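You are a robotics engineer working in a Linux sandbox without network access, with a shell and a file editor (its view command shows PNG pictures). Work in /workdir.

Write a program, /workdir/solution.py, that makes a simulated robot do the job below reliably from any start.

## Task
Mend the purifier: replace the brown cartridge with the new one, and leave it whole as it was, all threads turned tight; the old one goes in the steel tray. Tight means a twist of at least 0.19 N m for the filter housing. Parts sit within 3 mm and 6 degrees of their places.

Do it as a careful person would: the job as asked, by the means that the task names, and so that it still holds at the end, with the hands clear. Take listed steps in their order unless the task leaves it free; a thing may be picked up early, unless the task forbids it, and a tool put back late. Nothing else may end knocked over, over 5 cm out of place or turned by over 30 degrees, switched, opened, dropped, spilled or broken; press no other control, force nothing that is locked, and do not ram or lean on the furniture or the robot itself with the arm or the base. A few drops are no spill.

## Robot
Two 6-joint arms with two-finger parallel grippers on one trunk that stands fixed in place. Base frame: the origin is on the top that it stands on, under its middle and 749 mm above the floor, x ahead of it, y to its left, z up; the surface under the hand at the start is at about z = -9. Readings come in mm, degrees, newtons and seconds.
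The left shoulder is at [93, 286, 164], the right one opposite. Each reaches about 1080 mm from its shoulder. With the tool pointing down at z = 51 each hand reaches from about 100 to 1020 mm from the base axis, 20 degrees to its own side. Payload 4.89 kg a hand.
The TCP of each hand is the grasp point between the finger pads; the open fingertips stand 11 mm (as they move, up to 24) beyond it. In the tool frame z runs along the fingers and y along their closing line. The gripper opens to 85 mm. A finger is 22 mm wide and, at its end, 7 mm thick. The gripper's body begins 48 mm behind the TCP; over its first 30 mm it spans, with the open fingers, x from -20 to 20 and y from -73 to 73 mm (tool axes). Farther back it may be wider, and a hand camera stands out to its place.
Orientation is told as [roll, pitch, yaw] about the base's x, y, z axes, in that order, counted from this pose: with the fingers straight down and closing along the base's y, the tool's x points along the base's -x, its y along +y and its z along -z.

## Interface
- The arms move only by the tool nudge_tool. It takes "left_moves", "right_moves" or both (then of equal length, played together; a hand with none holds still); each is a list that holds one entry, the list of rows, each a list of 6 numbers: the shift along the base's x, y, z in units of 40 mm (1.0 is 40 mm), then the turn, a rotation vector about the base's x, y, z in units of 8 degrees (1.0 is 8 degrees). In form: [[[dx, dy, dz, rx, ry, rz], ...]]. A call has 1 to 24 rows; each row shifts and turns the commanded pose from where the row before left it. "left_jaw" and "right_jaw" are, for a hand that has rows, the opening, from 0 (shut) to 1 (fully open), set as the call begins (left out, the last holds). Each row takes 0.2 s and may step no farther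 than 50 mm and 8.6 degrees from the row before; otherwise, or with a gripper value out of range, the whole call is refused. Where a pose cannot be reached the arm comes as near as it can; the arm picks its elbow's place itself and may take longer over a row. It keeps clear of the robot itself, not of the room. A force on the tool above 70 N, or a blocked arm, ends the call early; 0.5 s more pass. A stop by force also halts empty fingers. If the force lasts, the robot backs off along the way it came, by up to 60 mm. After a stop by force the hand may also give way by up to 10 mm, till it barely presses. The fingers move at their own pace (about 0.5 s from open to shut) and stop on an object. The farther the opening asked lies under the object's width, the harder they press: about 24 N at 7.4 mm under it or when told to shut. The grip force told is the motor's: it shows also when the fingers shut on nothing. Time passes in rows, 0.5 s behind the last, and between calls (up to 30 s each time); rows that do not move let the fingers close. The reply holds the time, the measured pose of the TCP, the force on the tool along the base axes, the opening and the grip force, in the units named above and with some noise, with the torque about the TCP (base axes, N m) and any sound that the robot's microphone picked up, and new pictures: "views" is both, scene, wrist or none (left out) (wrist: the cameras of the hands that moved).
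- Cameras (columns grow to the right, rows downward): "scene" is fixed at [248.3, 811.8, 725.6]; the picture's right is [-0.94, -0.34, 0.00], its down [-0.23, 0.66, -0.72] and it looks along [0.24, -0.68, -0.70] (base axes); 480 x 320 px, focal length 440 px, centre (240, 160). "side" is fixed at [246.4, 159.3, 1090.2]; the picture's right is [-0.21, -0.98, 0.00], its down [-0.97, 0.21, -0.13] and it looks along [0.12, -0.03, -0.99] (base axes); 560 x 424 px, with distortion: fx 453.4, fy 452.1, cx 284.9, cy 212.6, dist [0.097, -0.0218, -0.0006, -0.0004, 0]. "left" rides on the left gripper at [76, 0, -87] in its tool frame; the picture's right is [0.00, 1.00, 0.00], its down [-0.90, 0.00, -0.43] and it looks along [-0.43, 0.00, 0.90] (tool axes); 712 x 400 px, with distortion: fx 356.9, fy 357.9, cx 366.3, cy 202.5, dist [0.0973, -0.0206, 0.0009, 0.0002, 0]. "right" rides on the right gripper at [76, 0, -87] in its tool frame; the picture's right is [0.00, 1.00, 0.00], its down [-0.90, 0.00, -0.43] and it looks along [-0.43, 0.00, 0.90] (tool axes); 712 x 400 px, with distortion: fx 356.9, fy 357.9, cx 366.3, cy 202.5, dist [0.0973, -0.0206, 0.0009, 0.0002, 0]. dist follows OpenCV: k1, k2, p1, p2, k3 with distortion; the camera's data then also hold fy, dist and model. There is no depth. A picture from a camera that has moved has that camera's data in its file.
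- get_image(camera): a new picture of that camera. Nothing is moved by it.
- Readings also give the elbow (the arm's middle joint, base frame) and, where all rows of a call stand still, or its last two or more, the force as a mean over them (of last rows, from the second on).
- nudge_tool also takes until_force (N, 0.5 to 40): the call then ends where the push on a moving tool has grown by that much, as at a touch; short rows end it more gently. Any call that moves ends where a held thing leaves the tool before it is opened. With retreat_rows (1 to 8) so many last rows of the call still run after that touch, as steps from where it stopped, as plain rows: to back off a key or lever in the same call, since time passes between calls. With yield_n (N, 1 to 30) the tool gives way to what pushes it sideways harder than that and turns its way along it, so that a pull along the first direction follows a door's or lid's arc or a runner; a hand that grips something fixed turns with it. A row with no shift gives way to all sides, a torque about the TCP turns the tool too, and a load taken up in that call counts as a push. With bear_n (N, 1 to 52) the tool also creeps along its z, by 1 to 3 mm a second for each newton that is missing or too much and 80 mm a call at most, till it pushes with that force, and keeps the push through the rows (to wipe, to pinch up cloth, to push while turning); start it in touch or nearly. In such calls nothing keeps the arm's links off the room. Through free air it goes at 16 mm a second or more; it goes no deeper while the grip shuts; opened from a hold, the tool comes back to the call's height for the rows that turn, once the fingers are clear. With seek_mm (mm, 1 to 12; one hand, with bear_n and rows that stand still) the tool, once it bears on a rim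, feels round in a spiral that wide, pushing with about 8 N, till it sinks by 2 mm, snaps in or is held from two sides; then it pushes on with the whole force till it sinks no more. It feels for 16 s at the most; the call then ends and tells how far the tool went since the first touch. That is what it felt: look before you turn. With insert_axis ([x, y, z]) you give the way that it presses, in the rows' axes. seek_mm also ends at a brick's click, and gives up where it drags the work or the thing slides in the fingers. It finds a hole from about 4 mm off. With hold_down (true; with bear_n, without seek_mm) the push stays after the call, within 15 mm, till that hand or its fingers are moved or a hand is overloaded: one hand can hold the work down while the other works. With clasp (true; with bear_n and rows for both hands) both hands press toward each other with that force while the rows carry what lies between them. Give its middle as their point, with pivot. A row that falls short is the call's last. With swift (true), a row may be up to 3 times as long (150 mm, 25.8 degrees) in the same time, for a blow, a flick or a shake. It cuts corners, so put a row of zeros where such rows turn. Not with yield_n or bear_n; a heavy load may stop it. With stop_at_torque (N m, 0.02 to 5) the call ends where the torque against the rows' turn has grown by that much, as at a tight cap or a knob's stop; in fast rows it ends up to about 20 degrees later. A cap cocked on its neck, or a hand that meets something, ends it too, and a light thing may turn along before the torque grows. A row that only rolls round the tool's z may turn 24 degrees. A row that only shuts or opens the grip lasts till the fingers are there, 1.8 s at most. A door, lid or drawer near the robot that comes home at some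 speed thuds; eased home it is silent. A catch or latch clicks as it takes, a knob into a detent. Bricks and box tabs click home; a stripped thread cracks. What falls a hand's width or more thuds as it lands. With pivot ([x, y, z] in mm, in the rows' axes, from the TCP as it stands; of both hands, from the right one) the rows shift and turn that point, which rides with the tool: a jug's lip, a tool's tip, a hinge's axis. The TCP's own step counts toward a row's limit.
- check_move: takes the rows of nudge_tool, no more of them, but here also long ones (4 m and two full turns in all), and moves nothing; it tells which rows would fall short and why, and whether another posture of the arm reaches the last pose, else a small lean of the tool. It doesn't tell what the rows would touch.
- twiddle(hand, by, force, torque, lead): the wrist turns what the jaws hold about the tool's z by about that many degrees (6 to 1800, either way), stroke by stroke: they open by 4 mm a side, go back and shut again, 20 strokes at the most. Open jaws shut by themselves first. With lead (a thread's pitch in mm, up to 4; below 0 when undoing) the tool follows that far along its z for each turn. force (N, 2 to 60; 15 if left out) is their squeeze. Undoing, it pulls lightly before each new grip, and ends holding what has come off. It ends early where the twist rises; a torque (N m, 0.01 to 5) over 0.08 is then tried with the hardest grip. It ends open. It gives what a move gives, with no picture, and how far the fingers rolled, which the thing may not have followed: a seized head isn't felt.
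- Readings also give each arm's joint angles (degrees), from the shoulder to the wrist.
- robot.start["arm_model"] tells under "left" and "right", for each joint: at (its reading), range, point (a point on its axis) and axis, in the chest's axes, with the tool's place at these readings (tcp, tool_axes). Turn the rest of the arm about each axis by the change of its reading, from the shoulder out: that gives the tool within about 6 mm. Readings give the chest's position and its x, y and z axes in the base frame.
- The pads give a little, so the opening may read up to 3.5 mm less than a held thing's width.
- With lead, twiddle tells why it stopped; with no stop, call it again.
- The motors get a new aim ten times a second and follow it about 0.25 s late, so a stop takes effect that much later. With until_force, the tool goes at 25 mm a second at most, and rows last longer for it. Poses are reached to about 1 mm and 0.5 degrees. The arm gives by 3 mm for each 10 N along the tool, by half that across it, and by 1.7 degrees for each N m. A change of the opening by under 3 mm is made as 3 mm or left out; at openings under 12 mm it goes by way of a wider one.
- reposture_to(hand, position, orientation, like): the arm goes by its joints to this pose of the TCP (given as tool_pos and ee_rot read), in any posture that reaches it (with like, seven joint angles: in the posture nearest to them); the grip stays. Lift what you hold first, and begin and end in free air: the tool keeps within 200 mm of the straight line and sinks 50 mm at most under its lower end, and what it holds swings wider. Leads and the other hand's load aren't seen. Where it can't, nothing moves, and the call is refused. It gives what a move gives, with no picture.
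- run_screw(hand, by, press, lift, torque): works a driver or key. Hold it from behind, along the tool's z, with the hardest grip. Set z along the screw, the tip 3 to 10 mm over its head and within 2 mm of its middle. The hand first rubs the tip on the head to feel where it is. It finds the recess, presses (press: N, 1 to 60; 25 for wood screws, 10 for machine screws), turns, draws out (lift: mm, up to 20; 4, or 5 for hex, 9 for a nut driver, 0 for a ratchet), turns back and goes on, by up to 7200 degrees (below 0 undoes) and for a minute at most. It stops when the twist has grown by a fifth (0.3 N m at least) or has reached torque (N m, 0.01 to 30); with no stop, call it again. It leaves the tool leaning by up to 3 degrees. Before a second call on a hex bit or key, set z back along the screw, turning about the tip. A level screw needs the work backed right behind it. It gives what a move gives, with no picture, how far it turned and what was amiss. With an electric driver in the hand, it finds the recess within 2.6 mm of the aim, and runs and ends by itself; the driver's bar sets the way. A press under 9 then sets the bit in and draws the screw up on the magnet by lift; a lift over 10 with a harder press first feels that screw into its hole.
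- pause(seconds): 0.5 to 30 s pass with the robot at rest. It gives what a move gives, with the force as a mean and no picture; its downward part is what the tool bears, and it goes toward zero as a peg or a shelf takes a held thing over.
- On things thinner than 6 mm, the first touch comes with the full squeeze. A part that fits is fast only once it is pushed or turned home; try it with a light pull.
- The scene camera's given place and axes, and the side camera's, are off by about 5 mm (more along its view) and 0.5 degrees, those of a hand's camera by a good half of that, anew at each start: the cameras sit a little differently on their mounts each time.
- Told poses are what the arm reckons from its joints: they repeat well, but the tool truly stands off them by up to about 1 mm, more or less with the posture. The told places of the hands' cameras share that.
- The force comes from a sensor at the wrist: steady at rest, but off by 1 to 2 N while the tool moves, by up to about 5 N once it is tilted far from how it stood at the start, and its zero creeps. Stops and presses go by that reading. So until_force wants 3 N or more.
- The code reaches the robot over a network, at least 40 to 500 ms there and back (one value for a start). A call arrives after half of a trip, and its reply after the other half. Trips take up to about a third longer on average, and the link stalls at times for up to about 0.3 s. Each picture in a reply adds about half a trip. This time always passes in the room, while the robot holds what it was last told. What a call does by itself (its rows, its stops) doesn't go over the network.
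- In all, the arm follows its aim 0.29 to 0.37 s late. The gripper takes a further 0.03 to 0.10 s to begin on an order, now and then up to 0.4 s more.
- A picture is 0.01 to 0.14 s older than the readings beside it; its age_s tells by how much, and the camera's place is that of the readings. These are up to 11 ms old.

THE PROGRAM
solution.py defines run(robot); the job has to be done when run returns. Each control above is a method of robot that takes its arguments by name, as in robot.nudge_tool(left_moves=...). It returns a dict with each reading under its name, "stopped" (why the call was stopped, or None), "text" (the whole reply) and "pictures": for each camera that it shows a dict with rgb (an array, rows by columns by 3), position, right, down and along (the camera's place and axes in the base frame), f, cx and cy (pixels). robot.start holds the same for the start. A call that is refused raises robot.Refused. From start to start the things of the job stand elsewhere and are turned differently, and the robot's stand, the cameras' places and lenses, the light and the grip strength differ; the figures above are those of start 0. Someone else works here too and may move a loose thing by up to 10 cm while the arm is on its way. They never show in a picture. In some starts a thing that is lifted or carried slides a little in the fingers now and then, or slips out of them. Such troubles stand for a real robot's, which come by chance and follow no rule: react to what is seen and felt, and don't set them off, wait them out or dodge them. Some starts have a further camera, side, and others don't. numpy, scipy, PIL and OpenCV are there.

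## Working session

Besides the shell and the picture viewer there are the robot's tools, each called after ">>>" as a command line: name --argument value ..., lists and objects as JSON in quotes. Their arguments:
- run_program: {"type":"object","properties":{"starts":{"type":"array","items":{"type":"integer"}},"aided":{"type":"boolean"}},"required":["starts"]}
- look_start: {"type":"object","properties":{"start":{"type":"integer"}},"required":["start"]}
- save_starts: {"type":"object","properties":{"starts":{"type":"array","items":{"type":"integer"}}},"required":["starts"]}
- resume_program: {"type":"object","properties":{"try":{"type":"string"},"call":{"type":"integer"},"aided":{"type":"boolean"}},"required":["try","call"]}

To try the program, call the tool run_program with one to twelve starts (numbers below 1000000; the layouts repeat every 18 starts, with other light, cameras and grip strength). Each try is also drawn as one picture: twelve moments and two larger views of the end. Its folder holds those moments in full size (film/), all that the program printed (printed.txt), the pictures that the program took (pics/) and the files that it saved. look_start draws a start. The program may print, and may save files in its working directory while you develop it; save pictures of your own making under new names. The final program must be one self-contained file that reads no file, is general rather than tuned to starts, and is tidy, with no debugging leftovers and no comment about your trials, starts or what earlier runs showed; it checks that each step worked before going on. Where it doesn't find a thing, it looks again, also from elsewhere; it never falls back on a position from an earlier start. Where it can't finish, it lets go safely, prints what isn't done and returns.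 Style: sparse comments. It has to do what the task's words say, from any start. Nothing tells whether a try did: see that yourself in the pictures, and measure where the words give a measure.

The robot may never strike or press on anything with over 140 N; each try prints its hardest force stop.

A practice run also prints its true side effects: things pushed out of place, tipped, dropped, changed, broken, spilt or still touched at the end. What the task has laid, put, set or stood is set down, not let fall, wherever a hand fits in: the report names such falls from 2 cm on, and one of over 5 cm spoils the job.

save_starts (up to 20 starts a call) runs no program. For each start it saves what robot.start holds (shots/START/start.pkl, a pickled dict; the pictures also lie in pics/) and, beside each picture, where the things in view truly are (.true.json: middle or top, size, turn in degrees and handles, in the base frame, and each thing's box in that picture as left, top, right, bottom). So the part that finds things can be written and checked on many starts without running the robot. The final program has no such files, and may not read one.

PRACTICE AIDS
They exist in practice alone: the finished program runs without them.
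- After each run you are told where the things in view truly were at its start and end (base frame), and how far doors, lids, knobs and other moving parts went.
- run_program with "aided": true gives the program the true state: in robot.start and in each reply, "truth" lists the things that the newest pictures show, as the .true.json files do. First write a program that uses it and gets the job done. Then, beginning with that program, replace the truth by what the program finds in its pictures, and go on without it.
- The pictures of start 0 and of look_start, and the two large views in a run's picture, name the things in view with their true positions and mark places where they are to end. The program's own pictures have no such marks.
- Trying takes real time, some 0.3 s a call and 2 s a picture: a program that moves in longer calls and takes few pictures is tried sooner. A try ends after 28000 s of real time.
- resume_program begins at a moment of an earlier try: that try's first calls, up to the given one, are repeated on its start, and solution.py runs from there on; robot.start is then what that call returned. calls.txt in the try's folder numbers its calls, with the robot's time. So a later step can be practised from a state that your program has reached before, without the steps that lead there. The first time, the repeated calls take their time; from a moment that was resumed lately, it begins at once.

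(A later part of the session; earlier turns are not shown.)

>>> run_program --starts '[9000,9001,9003,9004,9006,9007,9009,9010,9012,9014,9015,9017]'

```text
start 9000: the program ran to its end; ended at 648 s after 265 calls; force stops 0; side effects: none; picture: runs/062_start9000/film.png
truly, at the start (base frame, mm): purifier base middle [337.0, 112.0, 89.0], turned -135.0 degrees; new cartridge middle [382.0, 400.0, 50.0], turned 5.0 degrees; carbon block middle [322.0, 98.0, 81.0], turned -135.0 degrees; guard cage middle [390.0, 165.0, 85.0], turned -135.0 degrees; guard cage middle [322.0, 98.0, 85.0], turned -135.0 degrees; locking bar middle [356.0, 131.0, 160.0], turned -135.0 degrees; filter housing middle [390.0, 165.0, 94.0], turned -135.0 degrees; filter housing middle [322.0, 98.0, 94.0], turned -135.0 degrees; brown cartridge middle [390.0, 165.0, 81.0], turned -135.0 degrees; scrap top [281.0, -192.0, 0.0], turned -83.0 degrees; purifier leaflet middle [586.0, 60.0, 129.0], turned -103.0 degrees; peg stand middle [398.0, 379.0, 9.0], turned -130.0 degrees
truly, at the end (base frame, mm): purifier base middle [337.0, 112.0, 89.0], turned -135.0 degrees; new cartridge middle [390.0, 165.0, 81.0], turned -127.0 degrees; carbon block middle [322.0, 98.0, 81.0], turned -135.0 degrees; guard cage middle [391.0, 164.0, 85.0], turned -137.0 degrees; guard cage middle [322.0, 98.0, 85.0], turned -135.0 degrees; locking bar middle [356.0, 131.0, 160.0], turned -136.0 degrees; filter housing middle [390.0, 165.0, 94.0], turned -142.0 degrees; filter housing middle [322.0, 98.0, 94.0], turned -135.0 degrees; brown cartridge middle [280.0, -192.0, 42.0], turned -121.0 degrees; scrap top [281.0, -192.0, 0.0], turned -83.0 degrees; peg stand middle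 [398.0, 379.0, 9.0], turned -130.0 degrees
The cartridge is replaced and the purifier is closed.

start 9001: the program ran to its end; ended at 626 s after 278 calls; force stops 0; side effects: none; picture: runs/062_start9001/film.png
truly, at the start (base frame, mm): purifier base middle [236.0, 114.0, 84.0], turned -90.0 degrees; new cartridge middle [298.0, 413.0, 10.0], turned 128.0 degrees; carbon block middle [236.0, 94.0, 76.0], turned -90.0 degrees; guard cage middle [235.0, 189.0, 80.0], turned -90.0 degrees; guard cage middle [236.0, 94.0, 80.0], turned -90.0 degrees; locking bar middle [236.0, 142.0, 155.0], turned -90.0 degrees; filter housing middle [235.0, 189.0, 90.0], turned -90.0 degrees; filter housing middle [236.0, 94.0, 90.0], turned -90.0 degrees; brown cartridge middle [235.0, 189.0, 76.0], turned -90.0 degrees; scrap top [312.0, -238.0, -5.0], turned -78.0 degrees; purifier leaflet middle [493.0, 7.0, 124.0], turned -80.0 degrees
truly, at the end (base frame, mm): purifier base middle [235.0, 115.0, 84.0], turned -89.0 degrees; new cartridge middle [234.0, 190.0, 76.0], turned 44.0 degrees; carbon block middle [236.0, 95.0, 76.0], turned -90.0 degrees; guard cage middle [235.0, 190.0, 80.0], turned -90.0 degrees; guard cage middle [236.0, 95.0, 80.0], turned -90.0 degrees; locking bar middle [236.0, 143.0, 155.0], turned -90.0 degrees; filter housing middle [235.0, 190.0, 90.0], turned -81.0 degrees; filter housing middle [236.0, 95.0, 90.0], turned -89.0 degrees; brown cartridge middle [313.0, -238.0, 37.0], turned -88.0 degrees; scrap top [312.0, -238.0, -5.0], turned -78.0 degrees
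The cartridge is replaced and the purifier is closed.

start 9003: the program ran to its end; ended at 723 s after 321 calls; force stops 0; side effects: none; picture: runs/062_start9003/film.png
truly, at the start (base frame, mm): purifier base middle [279.0, 186.0, 89.0], turned -99.0 degrees; new cartridge middle [358.0, 367.0, 15.0], turned 42.0 degrees; carbon block middle [276.0, 166.0, 82.0], turned -99.0 degrees; guard cage middle [290.0, 260.0, 86.0], turned -99.0 degrees; guard cage middle [276.0, 166.0, 86.0], turned -99.0 degrees; locking bar middle [283.0, 213.0, 160.0], turned -99.0 degrees; filter housing middle [290.0, 260.0, 95.0], turned -99.0 degrees; filter housing middle [276.0, 166.0, 95.0], turned -99.0 degrees; brown cartridge middle [290.0, 260.0, 82.0], turned -99.0 degrees; scrap top [398.0, -145.0, 1.0], turned -119.0 degrees; peg stand middle [286.0, 474.0, 10.0], turned -108.0 degrees; steel tray middle [398.0, -145.0, 17.0], turned -119.0 degrees; purifier leaflet middle [569.0, 184.0, 129.0], turned -79.0 degrees
truly, at the end (base frame, mm): purifier base middle [279.0, 186.0, 89.0], turned -98.0 degrees; new cartridge middle [290.0, 260.0, 82.0], turned 67.0 degrees; carbon block middle [277.0, 166.0, 82.0], turned -98.0 degrees; guard cage middle [291.0, 260.0, 86.0], turned -98.0 degrees; guard cage middle [277.0, 166.0, 86.0], turned -98.0 degrees; locking bar middle [283.0, 213.0, 160.0], turned -99.0 degrees; filter housing middle [290.0, 260.0, 95.0], turned 10.0 degrees; filter housing middle [277.0, 166.0, 95.0], turned -98.0 degrees; brown cartridge middle [400.0, -147.0, 42.0], turned -90.0 degrees; scrap top [398.0, -145.0, 1.0], turned -119.0 degrees; purifier leaflet middle [569.0, 184.0, 129.0], turned -79.0 degrees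; peg stand middle [286.0, 474.0, 10.0], turned -108.0 degrees
The cartridge is replaced and the purifier is closed.

start 9004: the program ran to its end; ended at 645 s after 276 calls; force stops 0; side effects: none; picture: runs/062_start9004/film.png
truly, at the start (base frame, mm): purifier base middle [318.0, 13.0, 88.0], turned -115.0 degrees; new cartridge middle [268.0, 454.0, 14.0], turned -18.0 degrees; carbon block middle [309.0, -5.0, 80.0], turned -115.0 degrees; guard cage middle [349.0, 81.0, 84.0], turned -115.0 degrees; guard cage middle [309.0, -5.0, 84.0], turned -115.0 degrees; locking bar middle [329.0, 38.0, 159.0], turned -115.0 degrees; filter housing middle [349.0, 81.0, 93.0], turned -115.0 degrees; filter housing middle [309.0, -5.0, 93.0], turned -115.0 degrees; brown cartridge middle [349.0, 81.0, 80.0], turned -115.0 degrees; scrap top [251.0, -293.0, -1.0], turned -119.0 degrees; purifier leaflet middle [553.0, -55.0, 128.0], turned -86.0 degrees; peg stand middle [356.0, 292.0, 8.0], turned -114.0 degrees
truly, at the end (base frame, mm): purifier base middle [318.0, 15.0, 88.0], turned -114.0 degrees; new cartridge middle [350.0, 83.0, 80.0], turned -157.0 degrees; carbon block middle [310.0, -4.0, 80.0], turned -114.0 degrees; guard cage middle [350.0, 83.0, 84.0], turned -115.0 degrees; guard cage middle [310.0, -4.0, 84.0], turned -114.0 degrees; locking bar middle [330.0, 40.0, 159.0], turned -115.0 degrees; filter housing middle [349.0, 83.0, 93.0], turned -130.0 degrees; filter housing middle [310.0, -4.0, 93.0], turned -114.0 degrees; brown cartridge middle [270.0, -304.0, 40.0], turned 150.0 degrees; scrap top [251.0, -293.0, -1.0], turned -119.0 degrees; peg stand middle [356.0, 292.0, 8.0], turned -114.0 degrees
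The cartridge is replaced and the purifier is closed.

start 9006: the program ran to its end; ended at 693 s after 293 calls; force stops 0; side effects: none; picture: runs/062_start9006/film.png
truly, at the start (base frame, mm): purifier base middle [271.0, 19.0, 86.0], turned -102.0 degrees; new cartridge middle [198.0, 248.0, 12.0], turned 131.0 degrees; carbon block middle [267.0, 0.0, 78.0], turned -102.0 degrees; guard cage middle [288.0, 92.0, 82.0], turned -102.0 degrees; guard cage middle [267.0, 0.0, 82.0], turned -102.0 degrees; locking bar middle [277.0, 46.0, 157.0], turned -102.0 degrees; filter housing middle [288.0, 92.0, 91.0], turned -102.0 degrees; filter housing middle [267.0, 0.0, 91.0], turned -102.0 degrees; brown cartridge middle [288.0, 92.0, 78.0], turned -102.0 degrees; scrap top [174.0, -256.0, -3.0], turned -118.0 degrees; purifier leaflet middle [480.0, -138.0, 126.0], turned -87.0 degrees; peg stand middle [309.0, 315.0, 6.0], turned -112.0 degrees
truly, at the end (base frame, mm): purifier base middle [271.0, 20.0, 86.0], turned -103.0 degrees; new cartridge middle [288.0, 93.0, 78.0], turned -57.0 degrees; carbon block middle [266.0, 1.0, 78.0], turned -103.0 degrees; guard cage middle [288.0, 93.0, 82.0], turned -101.0 degrees; guard cage middle [266.0, 1.0, 82.0], turned -103.0 degrees; locking bar middle [277.0, 48.0, 157.0], turned -102.0 degrees; filter housing middle [287.0, 93.0, 91.0], turned -109.0 degrees; filter housing middle [266.0, 1.0, 91.0], turned -103.0 degrees; brown cartridge middle [196.0, -267.0, 39.0], turned -147.0 degrees; scrap top [174.0, -256.0, -3.0], turned -118.0 degrees; purifier leaflet middle [480.0, -138.0, 126.0], turned -87.0 degrees; peg stand middle [309.0, 315.0, 6.0], turned -112.0 degrees
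The cartridge is replaced and the purifier is closed.

start 9007: the program ran to its end; ended at 741 s after 274 calls; force stops 0; side effects: none; picture: runs/062_start9007/film.png
truly, at the start (base frame, mm): purifier base middle [251.0, 51.0, 84.0], turned -69.0 degrees; new cartridge middle [195.0, 473.0, 10.0], turned 24.0 degrees; carbon block middle [258.0, 33.0, 76.0], turned -69.0 degrees; guard cage middle [224.0, 121.0, 80.0], turned -69.0 degrees; guard cage middle [258.0, 33.0, 80.0], turned -69.0 degrees; locking bar middle [241.0, 77.0, 154.0], turned -69.0 degrees; filter housing middle [224.0, 121.0, 89.0], turned -69.0 degrees; filter housing middle [258.0, 33.0, 89.0], turned -69.0 degrees; brown cartridge middle [224.0, 121.0, 76.0], turned -69.0 degrees; scrap top [256.0, -213.0, -5.0], turned -42.0 degrees; purifier leaflet middle [492.0, 202.0, 123.0], turned -76.0 degrees; steel tray middle [256.0, -213.0, 11.0], turned -42.0 degrees
truly, at the end (base frame, mm): purifier base middle [251.0, 52.0, 84.0], turned -69.0 degrees; new cartridge middle [223.0, 122.0, 76.0], turned -124.0 degrees; carbon block middle [258.0, 33.0, 76.0], turned -69.0 degrees; guard cage middle [224.0, 122.0, 80.0], turned -70.0 degrees; guard cage middle [258.0, 33.0, 80.0], turned -69.0 degrees; locking bar middle [241.0, 78.0, 154.0], turned -68.0 degrees; filter housing middle [224.0, 122.0, 89.0], turned -109.0 degrees; filter housing middle [258.0, 33.0, 89.0], turned -69.0 degrees; brown cartridge middle [271.0, -198.0, 36.0], turned -150.0 degrees; scrap top [256.0, -213.0, -5.0], turned -42.0 degrees; purifier leaflet middle [492.0, 202.0, 123.0], turned -76.0 degrees
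The cartridge is replaced and the purifier is closed.

start 9009: the program ran to its end; ended at 802 s after 294 calls; force stops 0; side effects: none; picture: runs/062_start9009/film.png
truly, at the start (base frame, mm): purifier base middle [214.0, 94.0, 90.0], turned -127.0 degrees; new cartridge middle [259.0, 297.0, 16.0], turned -58.0 degrees; carbon block middle [202.0, 78.0, 82.0], turned -127.0 degrees; guard cage middle [259.0, 155.0, 86.0], turned -127.0 degrees; guard cage middle [202.0, 78.0, 86.0], turned -127.0 degrees; locking bar middle [230.0, 117.0, 161.0], turned -127.0 degrees; filter housing middle [259.0, 155.0, 95.0], turned -127.0 degrees; filter housing middle [202.0, 78.0, 95.0], turned -127.0 degrees; brown cartridge middle [259.0, 155.0, 82.0], turned -127.0 degrees; scrap top [301.0, -197.0, 1.0], turned -76.0 degrees; purifier leaflet middle [540.0, 176.0, 130.0], turned -83.0 degrees; peg stand middle [334.0, 397.0, 10.0], turned -86.0 degrees; steel tray middle [301.0, -197.0, 17.0], turned -76.0 degrees
truly, at the end (base frame, mm): purifier base middle [214.0, 96.0, 90.0], turned -126.0 degrees; new cartridge middle [259.0, 157.0, 82.0], turned 68.0 degrees; carbon block middle [202.0, 80.0, 82.0], turned -126.0 degrees; guard cage middle [259.0, 156.0, 86.0], turned -121.0 degrees; guard cage middle [202.0, 80.0, 86.0], turned -126.0 degrees; locking bar middle [230.0, 118.0, 161.0], turned -126.0 degrees; filter housing middle [258.0, 156.0, 95.0], turned -100.0 degrees; filter housing middle [202.0, 80.0, 95.0], turned -126.0 degrees; brown cartridge middle [303.0, -199.0, 43.0], turned -88.0 degrees; scrap top [301.0, -197.0, 1.0], turned -76.0 degrees; purifier leaflet middle [540.0, 176.0, 130.0], turned -83.0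 degrees; peg stand middle [334.0, 397.0, 10.0], turned -86.0 degrees
Trying to put the locking bar back: the bar is not where it was
The cartridge is replaced and the purifier is closed.

start 9010: the program ran to its end; ended at 617 s after 265 calls; force stops 0; side effects: none; picture: runs/062_start9010/film.png
truly, at the start (base frame, mm): purifier base middle [318.0, 95.0, 86.0], turned -74.0 degrees; new cartridge middle [354.0, 390.0, 47.0], turned -123.0 degrees; guard cage middle [297.0, 167.0, 82.0], turned -74.0 degrees; guard cage middle [324.0, 76.0, 82.0], turned -74.0 degrees; locking bar middle [311.0, 122.0, 157.0], turned -74.0 degrees; filter housing middle [297.0, 167.0, 91.0], turned -74.0 degrees; filter housing middle [324.0, 76.0, 91.0], turned -74.0 degrees; brown cartridge middle [297.0, 167.0, 78.0], turned -74.0 degrees; scrap top [387.0, -152.0, -3.0], turned -81.0 degrees; purifier leaflet middle [591.0, 186.0, 126.0], turned -88.0 degrees; steel tray middle [387.0, -152.0, 13.0], turned -81.0 degrees; peg stand middle [312.0, 423.0, 6.0], turned -82.0 degrees
truly, at the end (base frame, mm): purifier base middle [318.0, 96.0, 86.0], turned -74.0 degrees; new cartridge middle [297.0, 168.0, 78.0], turned 162.0 degrees; guard cage middle [297.0, 168.0, 82.0], turned -74.0 degrees; guard cage middle [324.0, 77.0, 82.0], turned -74.0 degrees; locking bar middle [311.0, 122.0, 157.0], turned -74.0 degrees; filter housing middle [297.0, 168.0, 91.0], turned -50.0 degrees; filter housing middle [323.0, 77.0, 91.0], turned -74.0 degrees; brown cartridge middle [387.0, -153.0, 39.0], turned -89.0 degrees; scrap top [387.0, -152.0, -3.0], turned -81.0 degrees; purifier leaflet middle [591.0, 186.0, 126.0], turned -88.0 degrees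; peg stand middle [312.0, 423.0, 6.0], turned -82.0 degrees
The cartridge is replaced and the purifier is closed.

start 9012: the program ran to its end; ended at 635 s after 272 calls; force stops 0; side effects: none; picture: runs/062_start9012/film.png
truly, at the start (base frame, mm): purifier base middle [277.0, 112.0, 86.0], turned -81.0 degrees; new cartridge middle [381.0, 368.0, 47.0], turned -162.0 degrees; carbon block middle [281.0, 92.0, 78.0], turned -81.0 degrees; guard cage middle [265.0, 186.0, 82.0], turned -81.0 degrees; guard cage middle [281.0, 92.0, 82.0], turned -81.0 degrees; locking bar middle [273.0, 139.0, 157.0], turned -81.0 degrees; filter housing middle [265.0, 186.0, 92.0], turned -81.0 degrees; filter housing middle [281.0, 92.0, 92.0], turned -81.0 degrees; brown cartridge middle [265.0, 186.0, 78.0], turned -81.0 degrees; scrap top [362.0, -151.0, -3.0], turned -73.0 degrees; purifier leaflet middle [587.0, 67.0, 126.0], turned -84.0 degrees; peg stand middle [360.0, 328.0, 6.0], turned -99.0 degrees; steel tray middle [362.0, -151.0, 13.0], turned -73.0 degrees
truly, at the end (base frame, mm): purifier base middle [277.0, 114.0, 86.0], turned -81.0 degrees; new cartridge middle [265.0, 188.0, 78.0], turned 118.0 degrees; carbon block middle [280.0, 94.0, 78.0], turned -81.0 degrees; guard cage middle [265.0, 187.0, 82.0], turned -80.0 degrees; guard cage middle [280.0, 94.0, 82.0], turned -81.0 degrees; locking bar middle [273.0, 141.0, 157.0], turned -81.0 degrees; filter housing middle [264.0, 188.0, 92.0], turned -54.0 degrees; filter housing middle [280.0, 94.0, 92.0], turned -81.0 degrees; brown cartridge middle [362.0, -151.0, 39.0], turned -88.0 degrees; scrap top [362.0, -151.0, -3.0], turned -73.0 degrees; peg stand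 middle [360.0, 328.0, 6.0], turned -99.0 degrees
The cartridge is replaced and the purifier is closed.

start 9014: the program ran to its end; ended at 673 s after 280 calls; force stops 0; side effects: none; picture: runs/062_start9014/film.png
truly, at the start (base frame, mm): purifier base middle [311.0, 63.0, 86.0], turned -134.0 degrees; new cartridge middle [468.0, 353.0, 12.0], turned -126.0 degrees; carbon block middle [297.0, 49.0, 78.0], turned -134.0 degrees; guard cage middle [362.0, 117.0, 82.0], turned -134.0 degrees; guard cage middle [297.0, 49.0, 82.0], turned -134.0 degrees; locking bar middle [330.0, 83.0, 157.0], turned -134.0 degrees; filter housing middle [362.0, 117.0, 92.0], turned -134.0 degrees; filter housing middle [297.0, 49.0, 92.0], turned -134.0 degrees; brown cartridge middle [362.0, 117.0, 78.0], turned -134.0 degrees; scrap top [263.0, -206.0, -3.0], turned -103.0 degrees; purifier leaflet middle [552.0, 27.0, 126.0], turned -104.0 degrees; steel tray middle [263.0, -206.0, 13.0], turned -103.0 degrees; peg stand middle [348.0, 393.0, 6.0], turned -127.0 degrees
truly, at the end (base frame, mm): purifier base middle [311.0, 63.0, 86.0], turned -134.0 degrees; new cartridge middle [363.0, 118.0, 78.0], turned 110.0 degrees; carbon block middle [297.0, 49.0, 78.0], turned -134.0 degrees; guard cage middle [363.0, 117.0, 82.0], turned -130.0 degrees; guard cage middle [297.0, 49.0, 82.0], turned -134.0 degrees; locking bar middle [330.0, 82.0, 157.0], turned -134.0 degrees; filter housing middle [363.0, 117.0, 92.0], turned -51.0 degrees; filter housing middle [297.0, 48.0, 92.0], turned -134.0 degrees; brown cartridge middle [264.0, -207.0, 39.0], turned -149.0 degrees; scrap top [263.0, -206.0, -3.0], turned -103.0 degrees; peg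 stand middle [348.0, 393.0, 6.0], turned -127.0 degrees
The cartridge is replaced and the purifier is closed.

start 9015: the program ran to its end; ended at 575 s after 252 calls; force stops 0; side effects: none; picture: runs/062_start9015/film.png
truly, at the start (base frame, mm): purifier base middle [297.0, 32.0, 87.0], turned -151.0 degrees; new cartridge middle [403.0, 270.0, 48.0], turned -4.0 degrees; carbon block middle [279.0, 23.0, 79.0], turned -151.0 degrees; guard cage middle [362.0, 69.0, 83.0], turned -151.0 degrees; guard cage middle [279.0, 23.0, 83.0], turned -151.0 degrees; locking bar middle [321.0, 46.0, 158.0], turned -151.0 degrees; filter housing middle [362.0, 69.0, 92.0], turned -151.0 degrees; filter housing middle [279.0, 23.0, 92.0], turned -151.0 degrees; brown cartridge middle [362.0, 69.0, 79.0], turned -151.0 degrees; scrap top [184.0, -267.0, -2.0], turned -69.0 degrees; purifier leaflet middle [549.0, -43.0, 127.0], turned -104.0 degrees; peg stand middle [440.0, 259.0, 7.0], turned -78.0 degrees
truly, at the end (base frame, mm): purifier base middle [297.0, 33.0, 87.0], turned -151.0 degrees; new cartridge middle [363.0, 70.0, 79.0], turned -127.0 degrees; carbon block middle [279.0, 23.0, 79.0], turned -151.0 degrees; guard cage middle [362.0, 69.0, 83.0], turned -150.0 degrees; guard cage middle [279.0, 23.0, 83.0], turned -151.0 degrees; locking bar middle [321.0, 47.0, 158.0], turned -151.0 degrees; filter housing middle [362.0, 69.0, 92.0], turned -87.0 degrees; filter housing middle [279.0, 23.0, 92.0], turned -151.0 degrees; brown cartridge middle [185.0, -267.0, 40.0], turned -59.0 degrees; scrap top [184.0, -267.0, -2.0], turned -69.0 degrees; peg stand middle [440.0, 259.0, 7.0], turned -78.0 degrees
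The cartridge is replaced and the purifier is closed.

start 9017: the program ran to its end; ended at 762 s after 290 calls; force stops 0; side effects: none; picture: runs/062_start9017/film.png
truly, at the start (base frame, mm): purifier base middle [264.0, 209.0, 90.0], turned -80.0 degrees; new cartridge middle [215.0, 534.0, 16.0], turned -125.0 degrees; carbon block middle [268.0, 190.0, 82.0], turned -80.0 degrees; guard cage middle [252.0, 283.0, 86.0], turned -80.0 degrees; guard cage middle [268.0, 190.0, 86.0], turned -80.0 degrees; locking bar middle [260.0, 236.0, 161.0], turned -80.0 degrees; filter housing middle [252.0, 283.0, 96.0], turned -80.0 degrees; filter housing middle [268.0, 190.0, 96.0], turned -80.0 degrees; brown cartridge middle [252.0, 283.0, 82.0], turned -80.0 degrees; scrap top [286.0, -119.0, 1.0], turned -119.0 degrees; peg stand middle [321.0, 447.0, 10.0], turned -88.0 degrees; purifier leaflet middle [586.0, 74.0, 130.0], turned -81.0 degrees; steel tray middle [286.0, -119.0, 17.0], turned -119.0 degrees
truly, at the end (base frame, mm): purifier base middle [264.0, 209.0, 90.0], turned -80.0 degrees; new cartridge middle [251.0, 282.0, 82.0], turned -96.0 degrees; carbon block middle [267.0, 189.0, 82.0], turned -80.0 degrees; guard cage middle [252.0, 282.0, 86.0], turned -80.0 degrees; guard cage middle [267.0, 189.0, 86.0], turned -80.0 degrees; locking bar middle [259.0, 236.0, 161.0], turned -81.0 degrees; filter housing middle [251.0, 283.0, 96.0], turned -94.0 degrees; filter housing middle [267.0, 189.0, 96.0], turned -80.0 degrees; brown cartridge middle [286.0, -120.0, 43.0], turned -60.0 degrees; scrap top [286.0, -119.0, 1.0], turned -119.0 degrees; peg stand middle [321.0, 447.0, 10.0], turned -88.0 degrees
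The cartridge is replaced and the purifier is closed.
```

```bash
cd /workdir && cmp solution.py runs/062_start9017/solution.py && echo same && python3 -m py_compile solution.py && echo compiles && grep -nE "truth|pickle|open\(|imwrite|imread|np\.save|np\.load" solution.py | head; wc -l solution.py; grep -n "#" solution.py | head -40
```

```text
same
compiles
1588 solution.py
26:# ---------------------------------------------------------------- geometry
90:# ---------------------------------------------------------------- the things
173:# Of each piece: its width in the fingers, the height of the TCP over its foot, its place on the purifier,
174:# how far it slides on, how high it may rest there, and where along it it can be taken when it lies.
250:# ---------------------------------------------------------------- the arms
347:# ---------------------------------------------------------------- pictures
354:TIPS = Pose((0, 27, 120))  # the middle between the open fingertips, in a hand camera's frame
624:# ---------------------------------------------------------------- moving
629:SHY = 27.0  # nearer to itself than this, the robot may refuse to go
851:# ---------------------------------------------------------------- looking
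1049:# ---------------------------------------------------------------- handling the pieces
1088:        leans = LEANS[:4 + 2 * rank] if thing.name == "bar" else LEANS  # its plate is in the way of the rest
1398:# ---------------------------------------------------------------- the job
```

```bash
cd /workdir && for d in runs/062_start*; do echo "== $d"; tail -n 4 $d/printed.txt; done
```

```text
== runs/062_start9000
The cartridge is replaced and the purifier is closed.
== runs/062_start9001
The cartridge is replaced and the purifier is closed.
== runs/062_start9003
The cartridge is replaced and the purifier is closed.
== runs/062_start9004
The cartridge is replaced and the purifier is closed.
== runs/062_start9006
The cartridge is replaced and the purifier is closed.
== runs/062_start9007
The cartridge is replaced and the purifier is closed.
== runs/062_start9009
Trying to put the locking bar back: the bar is not where it was
The cartridge is replaced and the purifier is closed.
== runs/062_start9010
The cartridge is replaced and the purifier is closed.
== runs/062_start9012
The cartridge is replaced and the purifier is closed.
== runs/062_start9014
The cartridge is replaced and the purifier is closed.
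== runs/062_start9015
The cartridge is replaced and the purifier is closed.
== runs/062_start9017
The cartridge is replaced and the purifier is closed.
```

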